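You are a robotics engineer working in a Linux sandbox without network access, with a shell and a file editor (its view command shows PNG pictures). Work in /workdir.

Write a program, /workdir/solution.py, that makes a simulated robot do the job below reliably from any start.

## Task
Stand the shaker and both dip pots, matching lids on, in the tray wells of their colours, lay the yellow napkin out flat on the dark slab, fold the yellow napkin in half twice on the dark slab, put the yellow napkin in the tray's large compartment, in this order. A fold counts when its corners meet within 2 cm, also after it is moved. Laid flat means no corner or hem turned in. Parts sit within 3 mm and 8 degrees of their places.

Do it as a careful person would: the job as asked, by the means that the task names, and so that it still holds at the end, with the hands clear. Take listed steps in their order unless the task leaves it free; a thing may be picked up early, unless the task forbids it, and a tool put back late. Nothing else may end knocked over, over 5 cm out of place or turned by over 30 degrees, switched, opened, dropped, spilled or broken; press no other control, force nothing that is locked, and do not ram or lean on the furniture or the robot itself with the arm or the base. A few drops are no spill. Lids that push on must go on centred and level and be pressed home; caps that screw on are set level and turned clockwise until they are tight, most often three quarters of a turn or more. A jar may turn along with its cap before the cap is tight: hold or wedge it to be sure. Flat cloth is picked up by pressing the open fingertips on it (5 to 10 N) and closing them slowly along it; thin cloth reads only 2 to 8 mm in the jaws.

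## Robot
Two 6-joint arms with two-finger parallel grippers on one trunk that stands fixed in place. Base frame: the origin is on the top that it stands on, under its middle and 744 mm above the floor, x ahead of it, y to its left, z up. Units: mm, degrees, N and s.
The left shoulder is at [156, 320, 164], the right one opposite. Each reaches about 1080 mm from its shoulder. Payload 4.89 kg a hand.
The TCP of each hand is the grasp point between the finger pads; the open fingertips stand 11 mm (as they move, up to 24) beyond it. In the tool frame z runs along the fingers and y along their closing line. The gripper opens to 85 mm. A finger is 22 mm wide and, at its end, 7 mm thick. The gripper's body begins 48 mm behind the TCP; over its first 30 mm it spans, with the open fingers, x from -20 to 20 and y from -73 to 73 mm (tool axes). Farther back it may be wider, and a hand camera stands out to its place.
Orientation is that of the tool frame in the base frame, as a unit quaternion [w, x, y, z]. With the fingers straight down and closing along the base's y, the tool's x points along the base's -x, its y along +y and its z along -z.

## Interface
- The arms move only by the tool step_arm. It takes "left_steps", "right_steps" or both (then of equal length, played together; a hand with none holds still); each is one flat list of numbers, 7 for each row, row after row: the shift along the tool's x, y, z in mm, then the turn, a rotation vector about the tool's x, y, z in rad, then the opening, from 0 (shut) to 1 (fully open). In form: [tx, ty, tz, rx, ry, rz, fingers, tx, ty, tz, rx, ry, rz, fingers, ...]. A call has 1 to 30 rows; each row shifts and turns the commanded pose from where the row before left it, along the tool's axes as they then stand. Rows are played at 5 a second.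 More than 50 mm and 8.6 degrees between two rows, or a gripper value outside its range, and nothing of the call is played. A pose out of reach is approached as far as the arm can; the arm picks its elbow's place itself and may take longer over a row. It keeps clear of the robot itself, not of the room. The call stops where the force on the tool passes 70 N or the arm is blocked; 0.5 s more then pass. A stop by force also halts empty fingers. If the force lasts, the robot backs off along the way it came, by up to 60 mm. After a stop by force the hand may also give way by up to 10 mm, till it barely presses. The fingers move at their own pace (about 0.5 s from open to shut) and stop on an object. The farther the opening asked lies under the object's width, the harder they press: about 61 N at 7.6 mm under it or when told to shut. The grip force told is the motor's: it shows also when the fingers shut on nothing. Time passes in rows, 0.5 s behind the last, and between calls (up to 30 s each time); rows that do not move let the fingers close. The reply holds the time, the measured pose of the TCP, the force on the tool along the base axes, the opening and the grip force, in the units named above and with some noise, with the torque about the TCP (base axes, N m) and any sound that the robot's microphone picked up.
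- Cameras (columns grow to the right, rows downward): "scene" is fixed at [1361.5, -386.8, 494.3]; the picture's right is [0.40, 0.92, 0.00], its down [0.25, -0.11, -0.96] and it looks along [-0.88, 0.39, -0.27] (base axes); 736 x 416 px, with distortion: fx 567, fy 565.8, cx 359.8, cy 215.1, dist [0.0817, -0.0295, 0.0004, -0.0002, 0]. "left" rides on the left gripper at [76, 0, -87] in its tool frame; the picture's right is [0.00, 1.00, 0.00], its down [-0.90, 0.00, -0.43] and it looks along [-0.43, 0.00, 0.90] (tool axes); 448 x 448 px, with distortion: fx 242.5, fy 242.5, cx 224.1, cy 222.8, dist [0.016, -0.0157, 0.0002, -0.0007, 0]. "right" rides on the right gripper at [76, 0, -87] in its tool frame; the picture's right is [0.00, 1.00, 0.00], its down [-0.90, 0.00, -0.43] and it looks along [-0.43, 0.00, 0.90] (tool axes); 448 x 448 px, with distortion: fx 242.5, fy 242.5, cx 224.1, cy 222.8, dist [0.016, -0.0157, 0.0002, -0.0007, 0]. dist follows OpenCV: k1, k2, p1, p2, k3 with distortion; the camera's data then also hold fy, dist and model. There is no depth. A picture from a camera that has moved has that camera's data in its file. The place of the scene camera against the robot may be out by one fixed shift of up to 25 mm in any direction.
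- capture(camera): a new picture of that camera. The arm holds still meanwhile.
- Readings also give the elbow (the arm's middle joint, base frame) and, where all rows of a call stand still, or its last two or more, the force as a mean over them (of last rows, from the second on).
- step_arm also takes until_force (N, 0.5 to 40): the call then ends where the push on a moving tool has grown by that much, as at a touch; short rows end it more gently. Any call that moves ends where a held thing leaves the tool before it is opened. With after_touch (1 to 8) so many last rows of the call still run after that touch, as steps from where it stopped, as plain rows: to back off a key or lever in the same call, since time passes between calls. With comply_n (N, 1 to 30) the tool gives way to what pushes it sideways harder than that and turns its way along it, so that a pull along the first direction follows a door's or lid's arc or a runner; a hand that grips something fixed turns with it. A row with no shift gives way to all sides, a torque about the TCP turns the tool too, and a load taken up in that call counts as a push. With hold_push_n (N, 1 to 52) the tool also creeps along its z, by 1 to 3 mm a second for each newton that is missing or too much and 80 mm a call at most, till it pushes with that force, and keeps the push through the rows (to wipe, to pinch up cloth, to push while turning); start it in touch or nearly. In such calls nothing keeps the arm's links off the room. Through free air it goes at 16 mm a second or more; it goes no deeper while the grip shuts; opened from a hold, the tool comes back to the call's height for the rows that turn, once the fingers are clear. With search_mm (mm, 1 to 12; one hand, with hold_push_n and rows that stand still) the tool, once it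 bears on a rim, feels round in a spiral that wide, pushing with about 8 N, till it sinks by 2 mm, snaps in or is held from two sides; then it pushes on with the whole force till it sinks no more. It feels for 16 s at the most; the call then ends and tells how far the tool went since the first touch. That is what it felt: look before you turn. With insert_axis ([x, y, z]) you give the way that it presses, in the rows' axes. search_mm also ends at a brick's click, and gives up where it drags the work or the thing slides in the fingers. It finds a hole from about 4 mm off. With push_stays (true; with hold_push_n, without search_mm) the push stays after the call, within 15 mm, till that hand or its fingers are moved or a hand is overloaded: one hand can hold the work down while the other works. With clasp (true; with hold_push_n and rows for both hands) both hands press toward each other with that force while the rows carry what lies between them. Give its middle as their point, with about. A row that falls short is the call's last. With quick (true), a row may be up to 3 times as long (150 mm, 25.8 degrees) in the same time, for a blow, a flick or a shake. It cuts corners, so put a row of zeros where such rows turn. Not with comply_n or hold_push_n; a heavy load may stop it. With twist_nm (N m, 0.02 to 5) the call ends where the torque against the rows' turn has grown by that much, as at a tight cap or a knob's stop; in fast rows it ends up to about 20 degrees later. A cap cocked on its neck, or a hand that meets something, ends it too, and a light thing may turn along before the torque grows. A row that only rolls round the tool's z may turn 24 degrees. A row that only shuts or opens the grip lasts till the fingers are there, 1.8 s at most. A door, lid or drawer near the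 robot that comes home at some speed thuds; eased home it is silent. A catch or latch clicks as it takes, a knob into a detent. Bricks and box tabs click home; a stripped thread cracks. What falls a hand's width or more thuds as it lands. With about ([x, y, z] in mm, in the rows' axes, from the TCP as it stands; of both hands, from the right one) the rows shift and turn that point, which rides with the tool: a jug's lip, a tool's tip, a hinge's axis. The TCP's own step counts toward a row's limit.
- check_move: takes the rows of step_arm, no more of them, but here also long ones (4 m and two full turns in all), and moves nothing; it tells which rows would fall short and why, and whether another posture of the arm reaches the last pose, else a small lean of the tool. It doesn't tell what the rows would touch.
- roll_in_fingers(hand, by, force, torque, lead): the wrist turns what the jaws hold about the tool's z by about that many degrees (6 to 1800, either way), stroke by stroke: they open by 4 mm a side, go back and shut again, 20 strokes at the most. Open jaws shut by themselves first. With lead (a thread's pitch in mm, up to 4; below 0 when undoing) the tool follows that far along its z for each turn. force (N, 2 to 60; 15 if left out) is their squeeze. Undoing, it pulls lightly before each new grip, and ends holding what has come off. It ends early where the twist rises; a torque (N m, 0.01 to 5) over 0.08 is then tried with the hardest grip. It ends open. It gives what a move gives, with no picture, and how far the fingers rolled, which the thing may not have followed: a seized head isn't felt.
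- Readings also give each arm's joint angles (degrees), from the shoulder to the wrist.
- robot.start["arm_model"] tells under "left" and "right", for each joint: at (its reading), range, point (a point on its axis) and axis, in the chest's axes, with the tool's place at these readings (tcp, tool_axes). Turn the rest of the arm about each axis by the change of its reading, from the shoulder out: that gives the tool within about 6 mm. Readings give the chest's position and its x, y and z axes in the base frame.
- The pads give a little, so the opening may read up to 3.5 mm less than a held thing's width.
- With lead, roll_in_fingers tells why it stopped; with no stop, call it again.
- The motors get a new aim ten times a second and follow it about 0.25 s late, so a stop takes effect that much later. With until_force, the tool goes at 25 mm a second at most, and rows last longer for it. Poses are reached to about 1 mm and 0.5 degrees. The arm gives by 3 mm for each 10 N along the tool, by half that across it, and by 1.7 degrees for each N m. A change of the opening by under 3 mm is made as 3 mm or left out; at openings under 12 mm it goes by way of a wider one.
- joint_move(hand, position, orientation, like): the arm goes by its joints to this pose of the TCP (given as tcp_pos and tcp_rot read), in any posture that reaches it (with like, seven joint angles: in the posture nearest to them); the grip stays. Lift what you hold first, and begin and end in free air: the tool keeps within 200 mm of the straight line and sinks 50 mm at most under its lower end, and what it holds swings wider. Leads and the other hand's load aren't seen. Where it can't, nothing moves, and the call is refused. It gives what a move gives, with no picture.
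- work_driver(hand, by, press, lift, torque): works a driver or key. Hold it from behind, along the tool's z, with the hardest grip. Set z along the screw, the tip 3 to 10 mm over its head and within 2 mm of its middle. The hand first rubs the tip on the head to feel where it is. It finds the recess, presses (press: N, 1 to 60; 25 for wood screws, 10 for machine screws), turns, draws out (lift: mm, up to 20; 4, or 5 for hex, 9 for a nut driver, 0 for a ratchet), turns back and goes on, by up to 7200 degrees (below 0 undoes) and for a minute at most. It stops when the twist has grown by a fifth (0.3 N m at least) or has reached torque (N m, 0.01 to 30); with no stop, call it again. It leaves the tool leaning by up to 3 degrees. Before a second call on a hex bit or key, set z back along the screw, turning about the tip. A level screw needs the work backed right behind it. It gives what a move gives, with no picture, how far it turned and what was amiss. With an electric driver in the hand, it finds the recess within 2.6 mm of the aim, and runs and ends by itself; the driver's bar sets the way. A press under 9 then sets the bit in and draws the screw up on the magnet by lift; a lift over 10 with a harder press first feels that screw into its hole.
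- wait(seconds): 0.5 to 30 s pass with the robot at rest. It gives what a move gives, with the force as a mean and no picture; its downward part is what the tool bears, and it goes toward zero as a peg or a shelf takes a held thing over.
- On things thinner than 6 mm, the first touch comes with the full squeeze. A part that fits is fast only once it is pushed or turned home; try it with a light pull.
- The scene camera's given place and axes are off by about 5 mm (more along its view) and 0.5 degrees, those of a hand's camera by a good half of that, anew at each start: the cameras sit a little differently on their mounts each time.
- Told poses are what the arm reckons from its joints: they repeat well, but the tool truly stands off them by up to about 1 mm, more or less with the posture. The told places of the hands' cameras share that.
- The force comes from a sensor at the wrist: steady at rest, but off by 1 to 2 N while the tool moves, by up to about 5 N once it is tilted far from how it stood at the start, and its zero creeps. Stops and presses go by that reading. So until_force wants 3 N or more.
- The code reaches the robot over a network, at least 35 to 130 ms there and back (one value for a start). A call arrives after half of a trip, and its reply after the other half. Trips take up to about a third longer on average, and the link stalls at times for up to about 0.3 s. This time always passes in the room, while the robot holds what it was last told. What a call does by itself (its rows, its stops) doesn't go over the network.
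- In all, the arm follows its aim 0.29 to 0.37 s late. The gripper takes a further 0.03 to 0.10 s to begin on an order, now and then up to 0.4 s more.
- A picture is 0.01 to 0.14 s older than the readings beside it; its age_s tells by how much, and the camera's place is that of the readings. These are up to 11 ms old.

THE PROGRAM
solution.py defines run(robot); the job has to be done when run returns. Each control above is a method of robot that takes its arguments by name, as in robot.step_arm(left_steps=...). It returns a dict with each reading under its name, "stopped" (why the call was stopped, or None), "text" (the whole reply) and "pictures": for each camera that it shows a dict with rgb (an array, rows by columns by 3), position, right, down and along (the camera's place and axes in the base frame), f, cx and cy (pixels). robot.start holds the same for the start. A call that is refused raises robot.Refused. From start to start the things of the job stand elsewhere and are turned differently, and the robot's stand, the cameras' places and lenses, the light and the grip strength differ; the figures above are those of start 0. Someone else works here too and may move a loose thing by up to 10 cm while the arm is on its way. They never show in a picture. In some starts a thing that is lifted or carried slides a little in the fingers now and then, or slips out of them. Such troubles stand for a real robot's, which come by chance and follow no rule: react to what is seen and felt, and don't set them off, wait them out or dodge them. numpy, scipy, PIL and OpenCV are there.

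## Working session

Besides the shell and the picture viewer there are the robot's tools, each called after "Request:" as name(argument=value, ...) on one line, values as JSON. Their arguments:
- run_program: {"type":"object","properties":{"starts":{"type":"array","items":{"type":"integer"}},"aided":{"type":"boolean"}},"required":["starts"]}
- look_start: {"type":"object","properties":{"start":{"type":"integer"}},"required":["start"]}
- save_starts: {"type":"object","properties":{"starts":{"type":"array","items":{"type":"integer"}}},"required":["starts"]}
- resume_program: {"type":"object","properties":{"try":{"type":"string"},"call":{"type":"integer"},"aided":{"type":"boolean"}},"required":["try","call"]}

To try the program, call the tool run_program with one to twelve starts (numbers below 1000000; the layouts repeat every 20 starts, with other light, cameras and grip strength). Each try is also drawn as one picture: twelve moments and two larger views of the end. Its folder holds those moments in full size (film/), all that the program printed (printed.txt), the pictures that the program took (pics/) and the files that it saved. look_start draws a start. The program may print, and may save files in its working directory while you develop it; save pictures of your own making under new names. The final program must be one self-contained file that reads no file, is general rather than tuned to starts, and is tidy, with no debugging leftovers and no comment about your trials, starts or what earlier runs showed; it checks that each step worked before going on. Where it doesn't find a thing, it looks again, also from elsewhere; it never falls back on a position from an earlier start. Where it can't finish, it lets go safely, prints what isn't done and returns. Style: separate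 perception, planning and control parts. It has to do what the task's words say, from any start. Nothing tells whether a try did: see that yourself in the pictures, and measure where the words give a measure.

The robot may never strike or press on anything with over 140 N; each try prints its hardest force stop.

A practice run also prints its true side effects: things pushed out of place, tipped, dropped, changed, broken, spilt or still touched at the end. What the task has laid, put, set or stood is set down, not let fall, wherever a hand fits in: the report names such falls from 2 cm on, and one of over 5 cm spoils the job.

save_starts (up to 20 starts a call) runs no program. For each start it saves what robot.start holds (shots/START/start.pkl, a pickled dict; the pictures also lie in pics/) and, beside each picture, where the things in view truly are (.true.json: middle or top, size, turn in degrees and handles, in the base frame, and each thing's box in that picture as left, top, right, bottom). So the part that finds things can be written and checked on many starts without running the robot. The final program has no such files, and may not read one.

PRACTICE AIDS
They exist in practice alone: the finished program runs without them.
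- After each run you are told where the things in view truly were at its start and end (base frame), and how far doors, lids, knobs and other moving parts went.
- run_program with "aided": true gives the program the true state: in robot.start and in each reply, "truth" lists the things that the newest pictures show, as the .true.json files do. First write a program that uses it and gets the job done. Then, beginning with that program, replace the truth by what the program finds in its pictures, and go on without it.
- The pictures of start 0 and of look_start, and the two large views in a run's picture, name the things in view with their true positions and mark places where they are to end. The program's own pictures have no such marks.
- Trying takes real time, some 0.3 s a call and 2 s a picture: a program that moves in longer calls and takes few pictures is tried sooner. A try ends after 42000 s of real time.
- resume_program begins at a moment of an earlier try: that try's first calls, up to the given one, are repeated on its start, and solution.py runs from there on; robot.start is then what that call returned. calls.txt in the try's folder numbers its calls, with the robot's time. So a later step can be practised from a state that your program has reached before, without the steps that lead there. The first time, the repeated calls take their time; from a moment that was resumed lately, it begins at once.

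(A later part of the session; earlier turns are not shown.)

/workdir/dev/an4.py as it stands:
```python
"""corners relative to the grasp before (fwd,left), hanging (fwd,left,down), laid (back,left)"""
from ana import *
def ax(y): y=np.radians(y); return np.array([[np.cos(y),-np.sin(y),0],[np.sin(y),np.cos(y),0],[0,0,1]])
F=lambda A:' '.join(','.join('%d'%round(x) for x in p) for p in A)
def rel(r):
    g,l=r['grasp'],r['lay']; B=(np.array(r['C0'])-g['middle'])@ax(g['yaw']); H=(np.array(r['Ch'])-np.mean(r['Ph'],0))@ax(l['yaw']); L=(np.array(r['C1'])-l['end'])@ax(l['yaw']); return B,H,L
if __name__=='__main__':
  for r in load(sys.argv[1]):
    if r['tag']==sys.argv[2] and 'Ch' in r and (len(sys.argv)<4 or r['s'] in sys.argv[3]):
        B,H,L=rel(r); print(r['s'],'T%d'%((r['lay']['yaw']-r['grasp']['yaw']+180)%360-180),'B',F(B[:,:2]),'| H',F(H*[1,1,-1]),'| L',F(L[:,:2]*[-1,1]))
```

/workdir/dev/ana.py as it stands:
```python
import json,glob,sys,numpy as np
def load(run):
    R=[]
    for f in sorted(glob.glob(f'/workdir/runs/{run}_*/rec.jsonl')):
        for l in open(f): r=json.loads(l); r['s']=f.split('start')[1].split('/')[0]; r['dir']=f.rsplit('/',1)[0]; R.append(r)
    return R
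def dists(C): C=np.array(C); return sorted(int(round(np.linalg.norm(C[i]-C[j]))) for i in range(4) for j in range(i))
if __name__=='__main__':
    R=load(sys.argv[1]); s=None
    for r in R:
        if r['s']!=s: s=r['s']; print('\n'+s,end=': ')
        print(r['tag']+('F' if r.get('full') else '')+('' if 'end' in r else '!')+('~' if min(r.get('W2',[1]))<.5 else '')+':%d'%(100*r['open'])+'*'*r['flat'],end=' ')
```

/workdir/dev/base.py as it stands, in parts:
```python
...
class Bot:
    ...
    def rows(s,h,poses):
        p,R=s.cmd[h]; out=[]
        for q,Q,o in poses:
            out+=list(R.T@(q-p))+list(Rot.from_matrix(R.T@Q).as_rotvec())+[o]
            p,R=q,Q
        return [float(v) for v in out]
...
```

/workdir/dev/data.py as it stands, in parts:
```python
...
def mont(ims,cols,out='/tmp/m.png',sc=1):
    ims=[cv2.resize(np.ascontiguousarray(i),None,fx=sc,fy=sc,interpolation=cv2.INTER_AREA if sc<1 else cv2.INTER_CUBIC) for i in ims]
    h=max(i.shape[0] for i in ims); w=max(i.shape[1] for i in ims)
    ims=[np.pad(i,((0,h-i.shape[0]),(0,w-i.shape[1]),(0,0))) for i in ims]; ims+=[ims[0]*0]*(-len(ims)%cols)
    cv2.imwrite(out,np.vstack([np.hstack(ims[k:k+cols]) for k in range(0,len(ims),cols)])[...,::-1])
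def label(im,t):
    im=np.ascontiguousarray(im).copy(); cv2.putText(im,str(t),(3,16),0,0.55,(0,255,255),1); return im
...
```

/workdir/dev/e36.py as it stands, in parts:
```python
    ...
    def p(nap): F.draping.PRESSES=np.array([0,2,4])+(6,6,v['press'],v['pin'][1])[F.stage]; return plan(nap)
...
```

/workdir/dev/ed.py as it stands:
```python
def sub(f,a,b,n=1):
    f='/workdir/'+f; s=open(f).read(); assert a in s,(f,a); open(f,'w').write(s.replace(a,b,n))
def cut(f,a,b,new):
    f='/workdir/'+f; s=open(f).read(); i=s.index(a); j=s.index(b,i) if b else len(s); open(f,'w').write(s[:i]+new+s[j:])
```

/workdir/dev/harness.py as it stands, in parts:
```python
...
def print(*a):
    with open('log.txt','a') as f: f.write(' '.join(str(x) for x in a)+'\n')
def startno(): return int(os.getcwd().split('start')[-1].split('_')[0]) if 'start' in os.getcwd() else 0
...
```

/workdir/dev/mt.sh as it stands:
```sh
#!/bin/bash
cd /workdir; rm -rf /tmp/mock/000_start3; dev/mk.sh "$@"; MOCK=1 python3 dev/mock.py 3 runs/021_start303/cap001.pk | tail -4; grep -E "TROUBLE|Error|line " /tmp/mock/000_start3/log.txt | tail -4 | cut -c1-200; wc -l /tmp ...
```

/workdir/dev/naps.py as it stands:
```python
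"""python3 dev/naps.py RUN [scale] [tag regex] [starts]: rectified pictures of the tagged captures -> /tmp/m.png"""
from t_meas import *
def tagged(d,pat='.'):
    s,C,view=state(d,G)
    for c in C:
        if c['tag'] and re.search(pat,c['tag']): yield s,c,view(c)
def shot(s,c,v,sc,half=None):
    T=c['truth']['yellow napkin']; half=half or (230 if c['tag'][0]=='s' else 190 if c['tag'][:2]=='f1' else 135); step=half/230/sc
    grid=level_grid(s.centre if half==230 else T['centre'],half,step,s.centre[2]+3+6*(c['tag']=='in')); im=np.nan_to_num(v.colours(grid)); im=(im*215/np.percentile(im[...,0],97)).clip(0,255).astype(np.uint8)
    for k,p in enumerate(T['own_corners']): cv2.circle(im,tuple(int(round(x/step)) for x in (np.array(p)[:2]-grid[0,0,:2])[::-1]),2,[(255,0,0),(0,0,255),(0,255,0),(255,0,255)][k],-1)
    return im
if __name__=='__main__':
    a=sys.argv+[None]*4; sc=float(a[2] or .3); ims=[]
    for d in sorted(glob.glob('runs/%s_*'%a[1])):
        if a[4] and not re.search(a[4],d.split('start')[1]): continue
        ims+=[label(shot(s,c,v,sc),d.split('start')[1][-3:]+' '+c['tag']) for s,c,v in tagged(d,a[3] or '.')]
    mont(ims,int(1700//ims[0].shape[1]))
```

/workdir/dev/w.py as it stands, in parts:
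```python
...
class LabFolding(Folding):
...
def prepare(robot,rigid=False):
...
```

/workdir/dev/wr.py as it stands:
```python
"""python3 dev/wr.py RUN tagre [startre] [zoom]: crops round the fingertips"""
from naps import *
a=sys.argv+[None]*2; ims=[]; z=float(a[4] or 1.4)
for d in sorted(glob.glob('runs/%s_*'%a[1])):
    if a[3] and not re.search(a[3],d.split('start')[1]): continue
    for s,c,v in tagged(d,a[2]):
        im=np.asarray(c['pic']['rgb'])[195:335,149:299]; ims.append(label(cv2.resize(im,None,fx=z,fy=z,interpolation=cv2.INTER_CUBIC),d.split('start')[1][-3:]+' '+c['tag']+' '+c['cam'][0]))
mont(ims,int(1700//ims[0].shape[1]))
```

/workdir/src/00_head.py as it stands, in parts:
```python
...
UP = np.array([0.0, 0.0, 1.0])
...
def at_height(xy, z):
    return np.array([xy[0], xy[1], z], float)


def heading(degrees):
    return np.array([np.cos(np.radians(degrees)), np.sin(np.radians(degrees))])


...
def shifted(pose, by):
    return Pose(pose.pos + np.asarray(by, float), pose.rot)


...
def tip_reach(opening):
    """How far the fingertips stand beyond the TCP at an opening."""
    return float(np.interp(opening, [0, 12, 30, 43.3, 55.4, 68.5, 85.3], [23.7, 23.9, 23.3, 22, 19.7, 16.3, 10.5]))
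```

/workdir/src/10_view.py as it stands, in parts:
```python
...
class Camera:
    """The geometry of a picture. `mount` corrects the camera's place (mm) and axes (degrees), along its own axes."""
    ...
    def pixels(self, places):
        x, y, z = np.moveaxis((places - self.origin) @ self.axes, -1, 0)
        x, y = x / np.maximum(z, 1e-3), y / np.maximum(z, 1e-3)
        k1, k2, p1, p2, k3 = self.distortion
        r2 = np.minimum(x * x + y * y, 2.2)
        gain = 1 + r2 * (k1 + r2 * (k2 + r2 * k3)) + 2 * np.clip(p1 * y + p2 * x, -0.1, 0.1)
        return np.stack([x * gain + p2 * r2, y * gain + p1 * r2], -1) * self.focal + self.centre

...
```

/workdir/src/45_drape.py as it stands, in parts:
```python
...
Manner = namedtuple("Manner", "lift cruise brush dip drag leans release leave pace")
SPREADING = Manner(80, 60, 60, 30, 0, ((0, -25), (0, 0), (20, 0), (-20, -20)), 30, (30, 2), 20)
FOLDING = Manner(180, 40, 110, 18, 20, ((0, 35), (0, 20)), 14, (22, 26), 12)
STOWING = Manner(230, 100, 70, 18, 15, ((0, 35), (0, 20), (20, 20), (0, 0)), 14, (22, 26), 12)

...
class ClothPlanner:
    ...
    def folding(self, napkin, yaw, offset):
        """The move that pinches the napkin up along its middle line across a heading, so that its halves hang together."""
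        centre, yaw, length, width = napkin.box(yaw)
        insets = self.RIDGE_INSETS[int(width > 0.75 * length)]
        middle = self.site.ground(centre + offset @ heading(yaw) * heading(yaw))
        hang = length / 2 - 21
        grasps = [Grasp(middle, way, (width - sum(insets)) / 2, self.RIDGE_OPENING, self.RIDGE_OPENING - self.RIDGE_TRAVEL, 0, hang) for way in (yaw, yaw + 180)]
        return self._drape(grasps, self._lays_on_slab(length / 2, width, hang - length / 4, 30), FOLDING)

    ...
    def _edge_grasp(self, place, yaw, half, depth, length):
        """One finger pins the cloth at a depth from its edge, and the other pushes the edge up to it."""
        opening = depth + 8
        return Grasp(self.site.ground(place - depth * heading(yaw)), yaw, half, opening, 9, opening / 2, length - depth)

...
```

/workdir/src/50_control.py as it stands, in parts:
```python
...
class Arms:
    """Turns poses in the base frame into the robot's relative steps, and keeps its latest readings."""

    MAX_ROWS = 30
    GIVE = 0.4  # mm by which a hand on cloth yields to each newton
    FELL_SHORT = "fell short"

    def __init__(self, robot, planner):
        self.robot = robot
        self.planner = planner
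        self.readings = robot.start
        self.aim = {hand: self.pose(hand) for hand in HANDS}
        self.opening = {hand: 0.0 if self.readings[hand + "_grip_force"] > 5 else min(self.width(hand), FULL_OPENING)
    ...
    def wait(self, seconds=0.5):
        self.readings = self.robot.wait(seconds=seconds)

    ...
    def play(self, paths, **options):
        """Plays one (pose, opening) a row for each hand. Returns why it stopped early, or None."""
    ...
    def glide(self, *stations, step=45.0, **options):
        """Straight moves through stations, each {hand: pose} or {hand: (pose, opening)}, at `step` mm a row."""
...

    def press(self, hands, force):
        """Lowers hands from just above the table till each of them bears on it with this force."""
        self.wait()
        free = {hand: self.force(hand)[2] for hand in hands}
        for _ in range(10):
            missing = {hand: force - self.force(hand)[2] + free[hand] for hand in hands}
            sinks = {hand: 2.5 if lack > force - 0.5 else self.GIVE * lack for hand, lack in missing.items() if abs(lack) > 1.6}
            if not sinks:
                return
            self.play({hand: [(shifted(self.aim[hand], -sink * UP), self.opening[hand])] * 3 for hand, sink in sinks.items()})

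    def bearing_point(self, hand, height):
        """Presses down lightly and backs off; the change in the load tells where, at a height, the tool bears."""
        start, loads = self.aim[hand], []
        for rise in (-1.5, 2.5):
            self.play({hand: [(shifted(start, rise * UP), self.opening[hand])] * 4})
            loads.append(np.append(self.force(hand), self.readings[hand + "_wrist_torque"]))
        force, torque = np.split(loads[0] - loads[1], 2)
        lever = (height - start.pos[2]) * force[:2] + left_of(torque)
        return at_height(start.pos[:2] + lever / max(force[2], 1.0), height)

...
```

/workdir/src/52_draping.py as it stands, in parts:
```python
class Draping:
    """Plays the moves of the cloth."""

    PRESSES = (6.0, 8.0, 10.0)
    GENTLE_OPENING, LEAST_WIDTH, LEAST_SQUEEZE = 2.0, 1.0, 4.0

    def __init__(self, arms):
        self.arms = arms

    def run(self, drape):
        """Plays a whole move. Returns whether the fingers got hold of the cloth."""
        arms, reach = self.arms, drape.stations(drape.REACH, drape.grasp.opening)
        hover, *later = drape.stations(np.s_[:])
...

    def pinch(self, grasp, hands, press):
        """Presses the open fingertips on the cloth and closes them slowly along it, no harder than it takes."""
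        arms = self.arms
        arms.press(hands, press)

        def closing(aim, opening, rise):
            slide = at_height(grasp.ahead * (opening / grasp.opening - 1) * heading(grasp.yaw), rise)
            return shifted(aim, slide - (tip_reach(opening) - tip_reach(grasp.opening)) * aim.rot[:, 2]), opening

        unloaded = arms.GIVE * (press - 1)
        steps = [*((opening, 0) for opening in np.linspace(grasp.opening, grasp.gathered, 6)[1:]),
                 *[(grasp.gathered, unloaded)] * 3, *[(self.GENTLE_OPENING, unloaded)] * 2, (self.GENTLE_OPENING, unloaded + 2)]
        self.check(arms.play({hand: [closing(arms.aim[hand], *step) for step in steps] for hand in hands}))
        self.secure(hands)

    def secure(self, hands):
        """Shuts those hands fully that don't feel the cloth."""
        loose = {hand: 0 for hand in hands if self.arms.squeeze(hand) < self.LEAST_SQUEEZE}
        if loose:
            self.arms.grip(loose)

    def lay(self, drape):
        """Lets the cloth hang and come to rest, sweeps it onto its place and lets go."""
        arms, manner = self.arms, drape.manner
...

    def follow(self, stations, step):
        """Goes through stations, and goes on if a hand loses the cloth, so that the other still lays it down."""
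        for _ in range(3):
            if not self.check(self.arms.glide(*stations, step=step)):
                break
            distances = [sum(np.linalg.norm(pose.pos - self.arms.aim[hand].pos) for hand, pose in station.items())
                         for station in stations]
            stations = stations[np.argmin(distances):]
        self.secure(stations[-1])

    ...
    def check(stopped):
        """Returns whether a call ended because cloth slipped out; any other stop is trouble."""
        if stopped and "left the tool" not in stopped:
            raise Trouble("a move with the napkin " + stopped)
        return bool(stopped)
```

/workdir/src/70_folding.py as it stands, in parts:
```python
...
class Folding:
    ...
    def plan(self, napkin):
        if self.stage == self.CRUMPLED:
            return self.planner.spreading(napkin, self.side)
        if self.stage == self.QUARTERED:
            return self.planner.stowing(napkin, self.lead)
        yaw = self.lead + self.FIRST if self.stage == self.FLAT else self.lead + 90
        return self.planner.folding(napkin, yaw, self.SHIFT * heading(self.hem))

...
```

View /tmp/m.png

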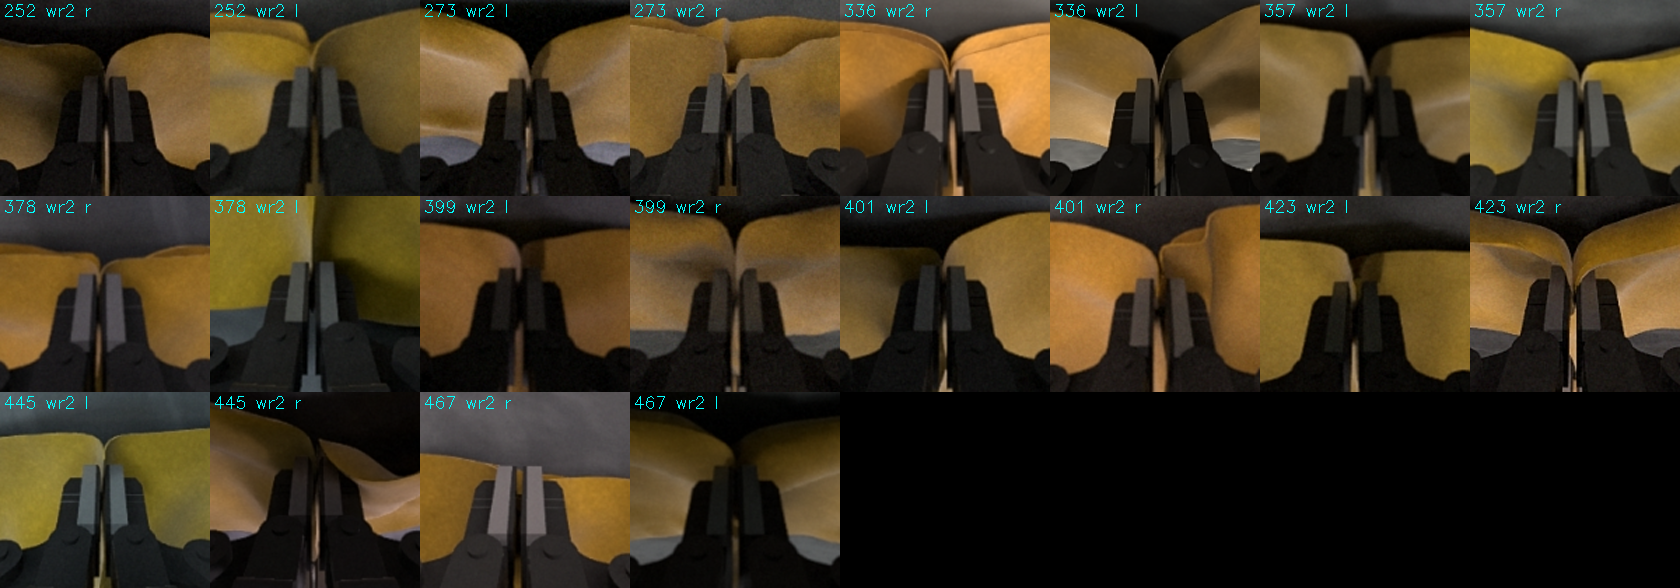

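```bash
cd /workdir && python3 - <<'E'
import re,glob,json,numpy as np
for d in sorted(glob.glob('runs/027_*')):
    var=json.loads(open(d+'/rec.jsonl').readline())['var']; L=[l for l in open(d+'/log.txt') if ' cap' not in l and not l.startswith('tag')]; stage='s'; out=[]
    P=lambda l:[(json.loads(m[1])[2],json.loads(m[2])[2],float(m[3])) for m in re.findall(r'([LR]) (\[.*?\]) F(\[.*?\]) w([\d.]+)',l)]
    H=lambda l:re.findall(r'([LR]) \[',l)
    for i,l in enumerate(L):
        if l.startswith('>'): stage=l.split()[1]
        if ' wait ' in l and ' step ' in L[i+1] and 25<P(L[i+1])[0][2]<50 and P(L[i+1])[0][0]<35:
            free=dict(zip(H(l),P(l))); j=i+1; rows=[]
            while P(L[j]) and P(L[j])[0][2]>25: rows.append([p[1]-free[h][1] for h,p in zip(H(L[j]),P(L[j]))]); j+=1
            F=np.array(rows); goal=var['press'] if stage=='f1' else 6; lack=goal-F[:-1]; ok=(F[:-1]>2.5)&(F[1:]>1)&(abs(lack)>1); k=(0.4*lack/np.diff(F,axis=0))[ok]
            t=lambda l:float(re.search(r' t([\d.]+)',l)[1])
            out.append('%s n%d %s k%.2f %.0fs'%(stage,len(F),','.join('%.0f'%x for x in F[-1]),np.median(k) if len(k) else 0,t(L[j])-t(L[j-1])))
    print(d[-3:],' | '.join(out))
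E
```

```text
240 s n6 6,5 k0.25 2s | s n7 6,6 k0.33 2s | s n10 6,5 k0.42 3s | f1 n6 6,6 k0.50 4s
261 s n5 6,5 k1.43 2s | s n5 7,5 k0.30 2s | s n6 7 k0.59 3s | s n10 7,5 k0.27 3s | s n10 5,5 k0.21 27s | f1 n6 7,5 k0.23 12s | f2 n3 5 k0.00 2s
282 s n4 6,5 k0.00 2s | s n3 5,5 k0.00 2s | s n3 6,5 k0.51 27s | f1 n10 12,18 k0.28 7s | f2 n3 6 k0.33 2s
303 s n4 6,6 k0.49 3s | s n10 6,7 k0.20 2s | s n4 5,6 k0.51 2s | s n10 2,6 k0.18 19s | s n8 9 k0.51 5s | f1 n10 20,14 k0.21 10s | f2 n5 6 k0.27 2s
324 s n10 6,7 k0.24 3s | s n6 5,5 k0.28 2s | s n4 6,5 k0.55 14s | f1 n4 6,6 k0.47 11s
345 s n4 6,5 k0.35 2s | s n4 5,5 k0.00 2s | s n10 7,5 k0.20 12s | f1 n5 6,5 k0.27 3s | f2 n5 5 k0.27 2s
366 s n4 6,7 k0.38 2s | s n3 6,5 k0.47 3s | s n10 7,4 k0.11 19s | f1 n10 14,13 k0.21 4s | f2 n2 6 k0.43 3s
387 s n3 5,5 k0.55 2s | s n4 5,6 k2.20 2s | s n10 5,6 k0.22 8s | f1 n10 13,4 k0.20 16s | f2 n4 7 k0.87 2s
408 s n4 7,5 k0.58 2s | s n4 7,5 k0.52 2s | s n6 6,5 k0.19 3s | s n3 6,7 k0.00 23s | f1 n3 6,5 k0.00 22s
429 s n8 6,6 k0.38 3s | s n4 6,6 k0.37 2s | s n5 5,6 k0.84 4s | f1 n5 6,5 k0.30 3s
450 s n8 5,6 k0.33 2s | s n4 6,5 k0.56 2s | s n10 6,3 k0.19 10s | f1 n10 12,13 k0.20 4s | f2 n3 5 k0.52 2s
471 s n4 6,5 k0.52 3s | s n10 5,5 k0.27 2s | s n8 6,5 k0.55 8s | f1 n4 11,13 k0.31 4s | f2 n3 6 k0.42 3s<stdin>:11: RuntimeWarning: divide by zero encountered in divide
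<stdin>:11: RuntimeWarning: invalid value encountered in divide
```

```bash
cd /workdir/dev; python3 - <<'E'
from an4 import *
for r in load('028'):
    if 'Cd' in r and (r['tag']=='f2' and r['s'] in '336 357 401 378 445 273' or r['tag']=='in' and r['s'] in '357 401 336' or r['tag']=='f1' and r['s'] in '399 467 401'):
        B,H,L=rel(r); l=r['lay']; D=(np.array(r['Cd'])-l['end'])@ax(l['yaw']); g=r['grasp']; Rr=(np.array(r['Cr'])-g['middle'])@ax(g['yaw'])
        print(r['s'],r['tag'],'B',F(B[:,:2]),'| R',F(Rr[:,:2]),'| H',F(H*[1,1,-1]),'| D',F(D[:,:2]*[-1,1]),'| L',F(L*[-1,1,1]))
E
cd ..; cat > dev/hg.py <<'E'
"""python3 dev/hg.py RUN tagre [startre]: scene crops of the hanging cloth and whole wrist pictures"""
from naps import *
a=sys.argv+[None]*2; ims=[]
for d in sorted(glob.glob('runs/%s_*'%a[1])):
    if a[3] and not re.search(a[3],d.split('start')[1]): continue
    for n,tag in re.findall(r'^tag (\d+) (\S+)',open(d+'/log.txt').read(),re.M):
        if not re.search(a[2],tag): continue
        c=pickle.load(open(d+'/cap%03d.pk'%int(n),'rb')); im=np.asarray(c['pic']['rgb'])
        if c['cam']=='scene': u,v=Camera(c['pic']).pixels(np.array(c['truth']['yellow napkin']['centre'])); im=cv2.getRectSubPix(im,(150,150),(u,v))
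        ims.append(label(cv2.resize(im,(280,280),interpolation=cv2.INTER_CUBIC),d.split('start')[1][-3:]+' '+tag+' '+c['cam'][0]))
mont(ims,6)
E
python3 dev/hg.py 028 'w[hd][23]|^f2' '336|357|401'
```

```text
273 f2 B 160,-79 162,-79 -160,-83 -163,-81 | R 141,-84 154,-76 -142,-77 -141,-78 | H 13,-78,148 33,-19,185 19,-1,185 -25,-69,148 | D 138,-91 186,4 181,23 146,-75 | L 138,-91,0 186,4,0 181,23,6 147,-75,2
336 f2 B 165,72 -160,78 -164,77 160,65 | R 140,83 -138,77 -144,77 142,74 | H 27,79,141 -12,77,137 1,70,154 2,75,150 | D 115,102 139,82 151,79 144,81 | L 115,101,0 140,81,3 151,79,2 145,80,2
336 in B -110,93 -134,73 -145,70 -139,72 | R -117,95 -137,74 -151,70 -146,73 | H 24,90,125 -64,53,117 80,49,249 129,-27,247 | D 97,125 113,101 142,56 77,-30 | L 96,127,19 113,101,5 142,56,0 78,-30,0
357 f2 B 154,75 162,74 -161,81 -159,77 | R 138,77 143,75 -136,84 -137,81 | H -5,77,146 -5,76,141 -26,79,141 -17,75,143 | D 143,75 133,84 143,78 144,76 | L 144,76,3 134,84,9 145,79,7 145,76,4
357 in B -135,76 -124,84 -136,79 -136,76 | R -143,68 -132,78 -114,103 -143,69 | H 5,50,175 -1,66,156 -26,96,121 2,48,169 | D 165,48 147,64 119,96 163,50 | L 166,48,1 148,65,7 123,96,2 163,49,4
378 f2 B -157,75 154,74 159,79 -165,74 | R -138,80 146,66 143,72 -143,77 | H -17,43,167 24,35,167 28,67,146 -36,65,143 | D 159,67 163,50 129,88 145,77 | L 159,67,8 163,50,0 129,88,1 145,77,8
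399 f1 B 158,159 -155,164 -160,-155 164,-157 | R 136,158 -154,146 -129,-174 139,-159 | H -16,167,121 -25,159,138 10,-160,136 35,-141,138 | D 114,166 148,153 136,-169 133,-153 | L 114,166,1 148,153,1 138,-166,1 135,-151,1
401 f1 B 162,-162 164,151 -153,155 -156,-165 | R 140,-163 139,156 -139,158 -137,-168 | H 8,-168,148 -7,148,139 -3,158,148 -2,-168,145 | D 142,-165 129,153 144,157 143,-166 | L 142,-165,0 129,153,18 145,157,16 143,-166,2
401 f2 B 166,-74 -153,-57 -156,-73 167,-75 | R 142,-78 -132,-76 -113,-95 141,-79 | H 8,-80,151 -11,-71,145 -10,-78,145 8,-82,143 | D 143,-83 140,-81 139,-83 130,-87 | L 143,-83,2 140,-81,6 139,-83,6 131,-87,0
401 in B -142,-76 -138,-74 -138,-76 -131,-80 | R -142,-89 -139,-86 -130,-90 -131,-92 | H -5,26,240 -29,38,226 -14,-31,154 28,-7,174 | D 239,41 224,50 147,-52 169,-16 | L 239,41,-6 224,50,19 148,-52,3 170,-16,0
445 f2 B -157,73 159,73 159,81 -165,71 | R -140,62 148,65 145,74 -140,58 | H -9,29,145 24,64,145 32,83,136 -29,32,135 | D 141,51 132,84 116,101 137,50 | L 140,51,9 132,84,3 116,101,3 137,50,13
467 f1 B -156,-163 150,-161 158,160 -165,161 | R -141,-165 137,-157 134,167 -151,159 | H -4,-166,149 -1,-160,143 15,162,143 -23,139,146 | D 146,-166 144,-157 137,168 152,155 | L 146,-166,1 144,-157,1 138,168,1 154,155,3
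```

View /tmp/m.png

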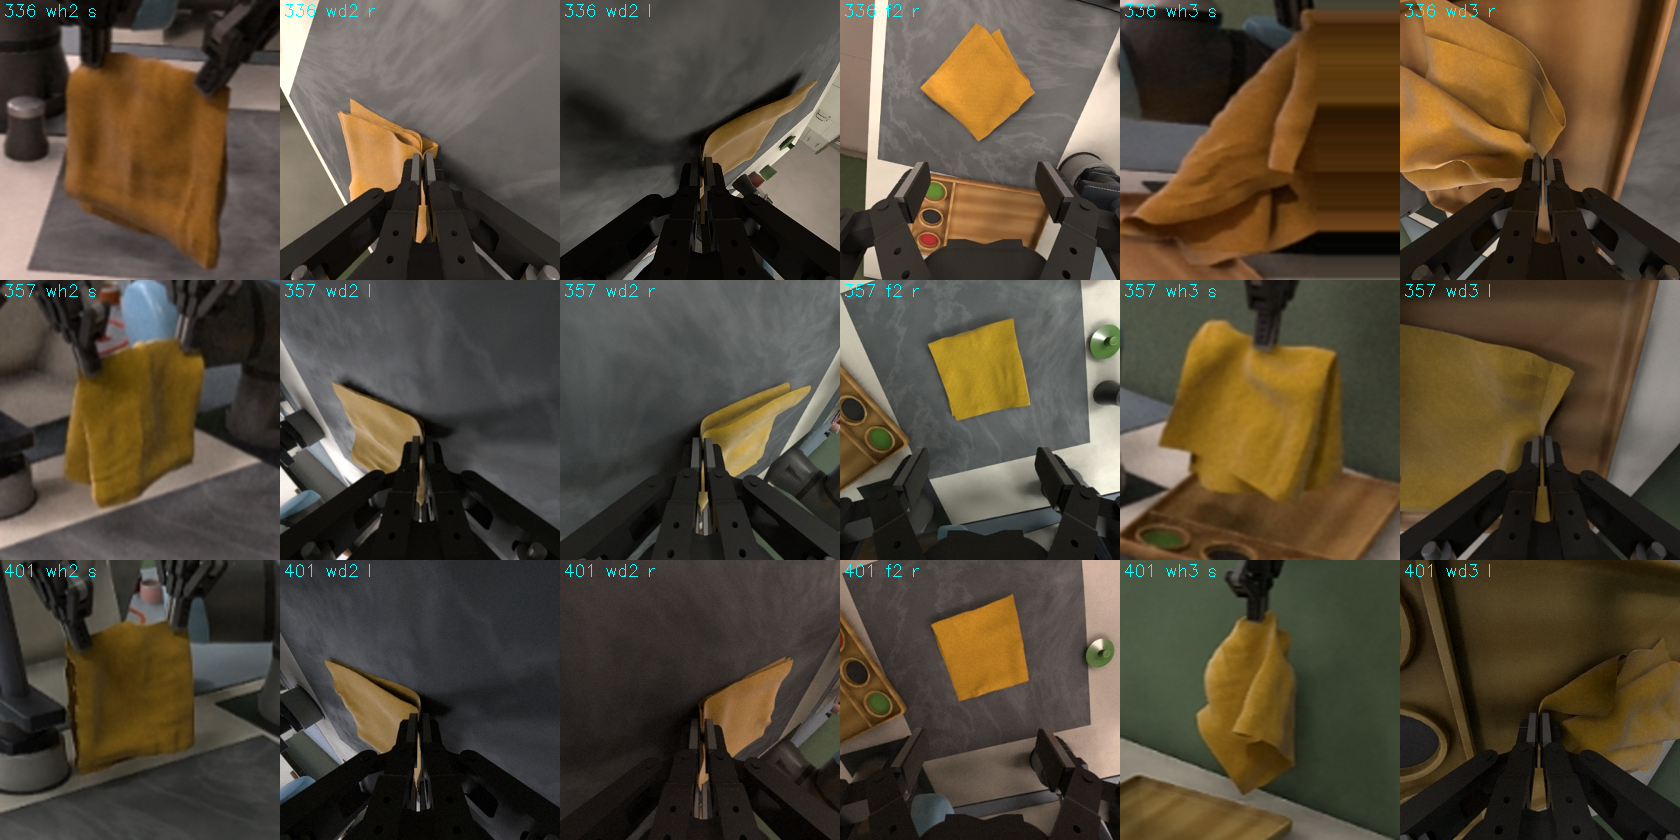

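```bash
cd /workdir && python3 - <<'E'
import re,glob,json,numpy as np
for d in sorted(glob.glob('runs/027_*')+glob.glob('runs/028_start3[35]*')+glob.glob('runs/028_start401')):
    R=[json.loads(l) for l in open(d+'/rec.jsonl')]; lv=R[1]['grasp']['middle'][2]; L=[l for l in open(d+'/log.txt') if ' cap' not in l and not l.startswith('tag')]; stage='s'; out=[]
    P=lambda l:[(m[0],json.loads(m[1])[2],json.loads(m[2])[2],float(m[3])) for m in re.findall(r'([LR]) (\[.*?\]) F(\[.*?\]) w([\d.]+)',l)]
    for i,l in enumerate(L):
        if l.startswith('>'): stage=l.split()[1]
        if ' wait ' in l and ' step ' in L[i+1] and 25<P(L[i+1])[0][3]<50 and P(L[i+1])[0][1]<35:
            j=i+1
            while P(L[j]) and P(L[j])[0][3]>25: j+=1
            out.append(stage+' '+','.join('%s%.1f'%(h,z-lv-np.interp(w,[0,12,30,43.3,55.4],[23.7,23.9,23.3,22,19.7])) for h,z,f,w in P(L[j-1]))+(' free%s'%[p[2] for p in P(l)] if stage=='f2' else ''))
    print(d[-3:],' | '.join(out[-4:]))
E
```

```text
240 s L1.0,R2.2 | s L2.5,R0.2 | s L2.7,R0.5 | f1 L1.5,R2.0
261 s L1.3,R1.2 | s L1.0,R-0.3 | f1 L1.7,R2.1 | f2 L0.8 free[0.5, 0.4]
282 s L1.5,R1.4 | s L3.4,R3.2 | f1 L3.1,R3.0 | f2 L4.1 free[0.1, -0.2]
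303 s L2.3,R2.9 | s L2.2 | f1 L2.7,R2.9 | f2 L1.2 free[0.0, -0.2]
324 s L1.5,R3.3 | s L1.3,R1.5 | s L1.6,R1.9 | f1 L3.2,R4.3
345 s L1.5,R1.2 | s L1.9,R1.4 | f1 L4.5,R1.9 | f2 L2.7 free[0.4, -0.2]
366 s L2.3,R2.0 | s L2.9,R2.5 | f1 L4.2,R4.4 | f2 L3.7 free[-0.6, -0.4]
387 s L3.3,R1.9 | s L2.4,R3.3 | f1 L3.7,R2.5 | f2 L2.7 free[-0.1, -0.2]
408 s L3.2,R2.9 | s L1.5,R1.1 | s L3.5,R1.5 | f1 L2.3,R3.1
429 s L1.4,R3.3 | s L1.2,R1.3 | s L2.6,R2.9 | f1 L1.5,R2.8
450 s L0.8,R0.8 | s L2.8,R1.1 | f1 L3.5,R1.0 | f2 L3.5 free[0.6, -0.5]
471 s L1.0,R0.8 | s L2.9,R1.1 | f1 L1.6,R2.2 | f2 L2.6 free[0.3, 0.1]
336 s L2.7,R0.5 | s R2.9 | f1 L3.5,R1.4 | f2 R3.0 free[0.3, 0.2]
357 s R1.8 | s L3.5,R1.9 | f1 L3.7,R3.5 | f2 L3.7 free[0.9, -0.8]
401 s R1.8 | f1 R3.1 | f2 L2.7 free[0.3, -0.4] | f2 L2.5 free[0.1, -0.3]
```

```bash
cd /workdir && python3 - <<'E'
import sys; sys.path.insert(0,'dev')
from ed import *
cut('src/50_control.py','    def press(','    def bearing_point','''    def press(self, hands, force, free):
        """Lowers or raises hands near the table till each bears on it with this force. `free` is what they read in the air."""
        for _ in range(12):
            missing = {hand: force - self.force(hand)[2] + free[hand] for hand in hands}
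            if max(map(abs, missing.values())) < 0.7 + 0.06 * force:
                return
            self.play({hand: [(shifted(self.aim[hand], -(1.5 if lack > force - 0.5 else self.GIVE * lack) * UP),
                               self.opening[hand])] * 3 for hand, lack in missing.items()})

''')
sub('src/50_control.py','GIVE = 0.4 ','GIVE = 0.22 ')
cut('src/52_draping.py','    def pinch(','    def secure','''    def pinch(self, grasp, hands, press):
        """Presses the open fingertips on the cloth and closes them slowly along it, no harder than it takes."""
        arms = self.arms
        arms.wait()
        free = {hand: arms.force(hand)[2] for hand in hands}
        for force, opening in ((press, grasp.gathered), (self.EASED * press, self.GENTLE_OPENING)) if grasp.gathered else ((press, self.GENTLE_OPENING),):
            arms.press(hands, force, free)
            self.close(grasp, hands, opening)
        arms.glide({hand: shifted(arms.aim[hand], (2 + arms.GIVE * force) * UP) for hand in hands})
        self.secure(hands)

    def close(self, grasp, hands, goal):
        """Closes the fingers step by step, with their tips on one level."""
        arms, start = self.arms, self.arms.opening[hands[0]]

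        def closing(aim, opening):
            slide = at_height(grasp.ahead * (opening - start) / grasp.opening * heading(grasp.yaw), 0.7 * (opening < 9))
            return shifted(aim, slide - (tip_reach(opening) - tip_reach(start)) * aim.rot[:, 2]), opening

        openings = np.linspace(start, goal, int((start - goal) / 7) + 2)[1:]
        self.check(arms.play({hand: [closing(arms.aim[hand], opening) for opening in openings] for hand in hands}))

''')
sub('src/52_draping.py','    GENTLE_OPENING,','    EASED = 0.35\n    GENTLE_OPENING,')
sub('src/45_drape.py','self.RIDGE_OPENING - self.RIDGE_TRAVEL','self.RIDGE_TRAVEL and self.RIDGE_OPENING - self.RIDGE_TRAVEL')
sub('src/45_drape.py','opening, 9, opening / 2','opening, 0, opening / 2')
sub('src/45_drape.py','Manner(180, 40, 110, 18, 20,','Manner(180, 40, 125, 32, 25,')
sub('src/45_drape.py','Manner(230, 100, 70, 18, 15,','Manner(230, 100, 75, 24, 15,')
sub('dev/w.py','    def follow(s','''    def close(s,g,hands,goal):
        a=s.arms; left=at_height(heading(g.yaw+90),0); FT=lambda:[(a.force(h)[2],1000*left@a.readings.get(h+'_wrist_torque',np.zeros(3))) for h in hands]; b=FT(); Draping.close(s,g,hands,goal); s.rec.setdefault('FT',[]).append((b,FT()))
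    def follow(s''')
E
cat > dev/e37.py <<'E'
def main(robot):
    k=startno()//20%12; F=LabFolding(prepare(robot)); v=F.var=dict(first=(0,90)[(k+k//4)%2],press=(13,20)[k//2%2],op=((38,0),(38,24),(42,26))[k//4],ins=(14,22)[k%2],pin=((21,6),(25,6),(22,11))[k%3])
    F.FIRST=v['first']; P=F.planner; P.RIDGE_INSETS=((v['ins'],)*2,(24,24)); P.CREASE_DEPTH=v['pin'][0]; P.RIDGE_OPENING,P.RIDGE_TRAVEL=v['op']; plan=F.plan
    def p(nap): F.draping.PRESSES=np.array([0,2,4])+(6,7,v['press'],v['pin'][1])[F.stage]; return plan(nap)
    F.plan=p
    try: print('left',F.run())
    except Stop: pass
E
dev/mt.sh dev/w.py dev/e37.py
```

```text
mock done 3 196
5 /tmp/mock/000_start3/rec.jsonl
```

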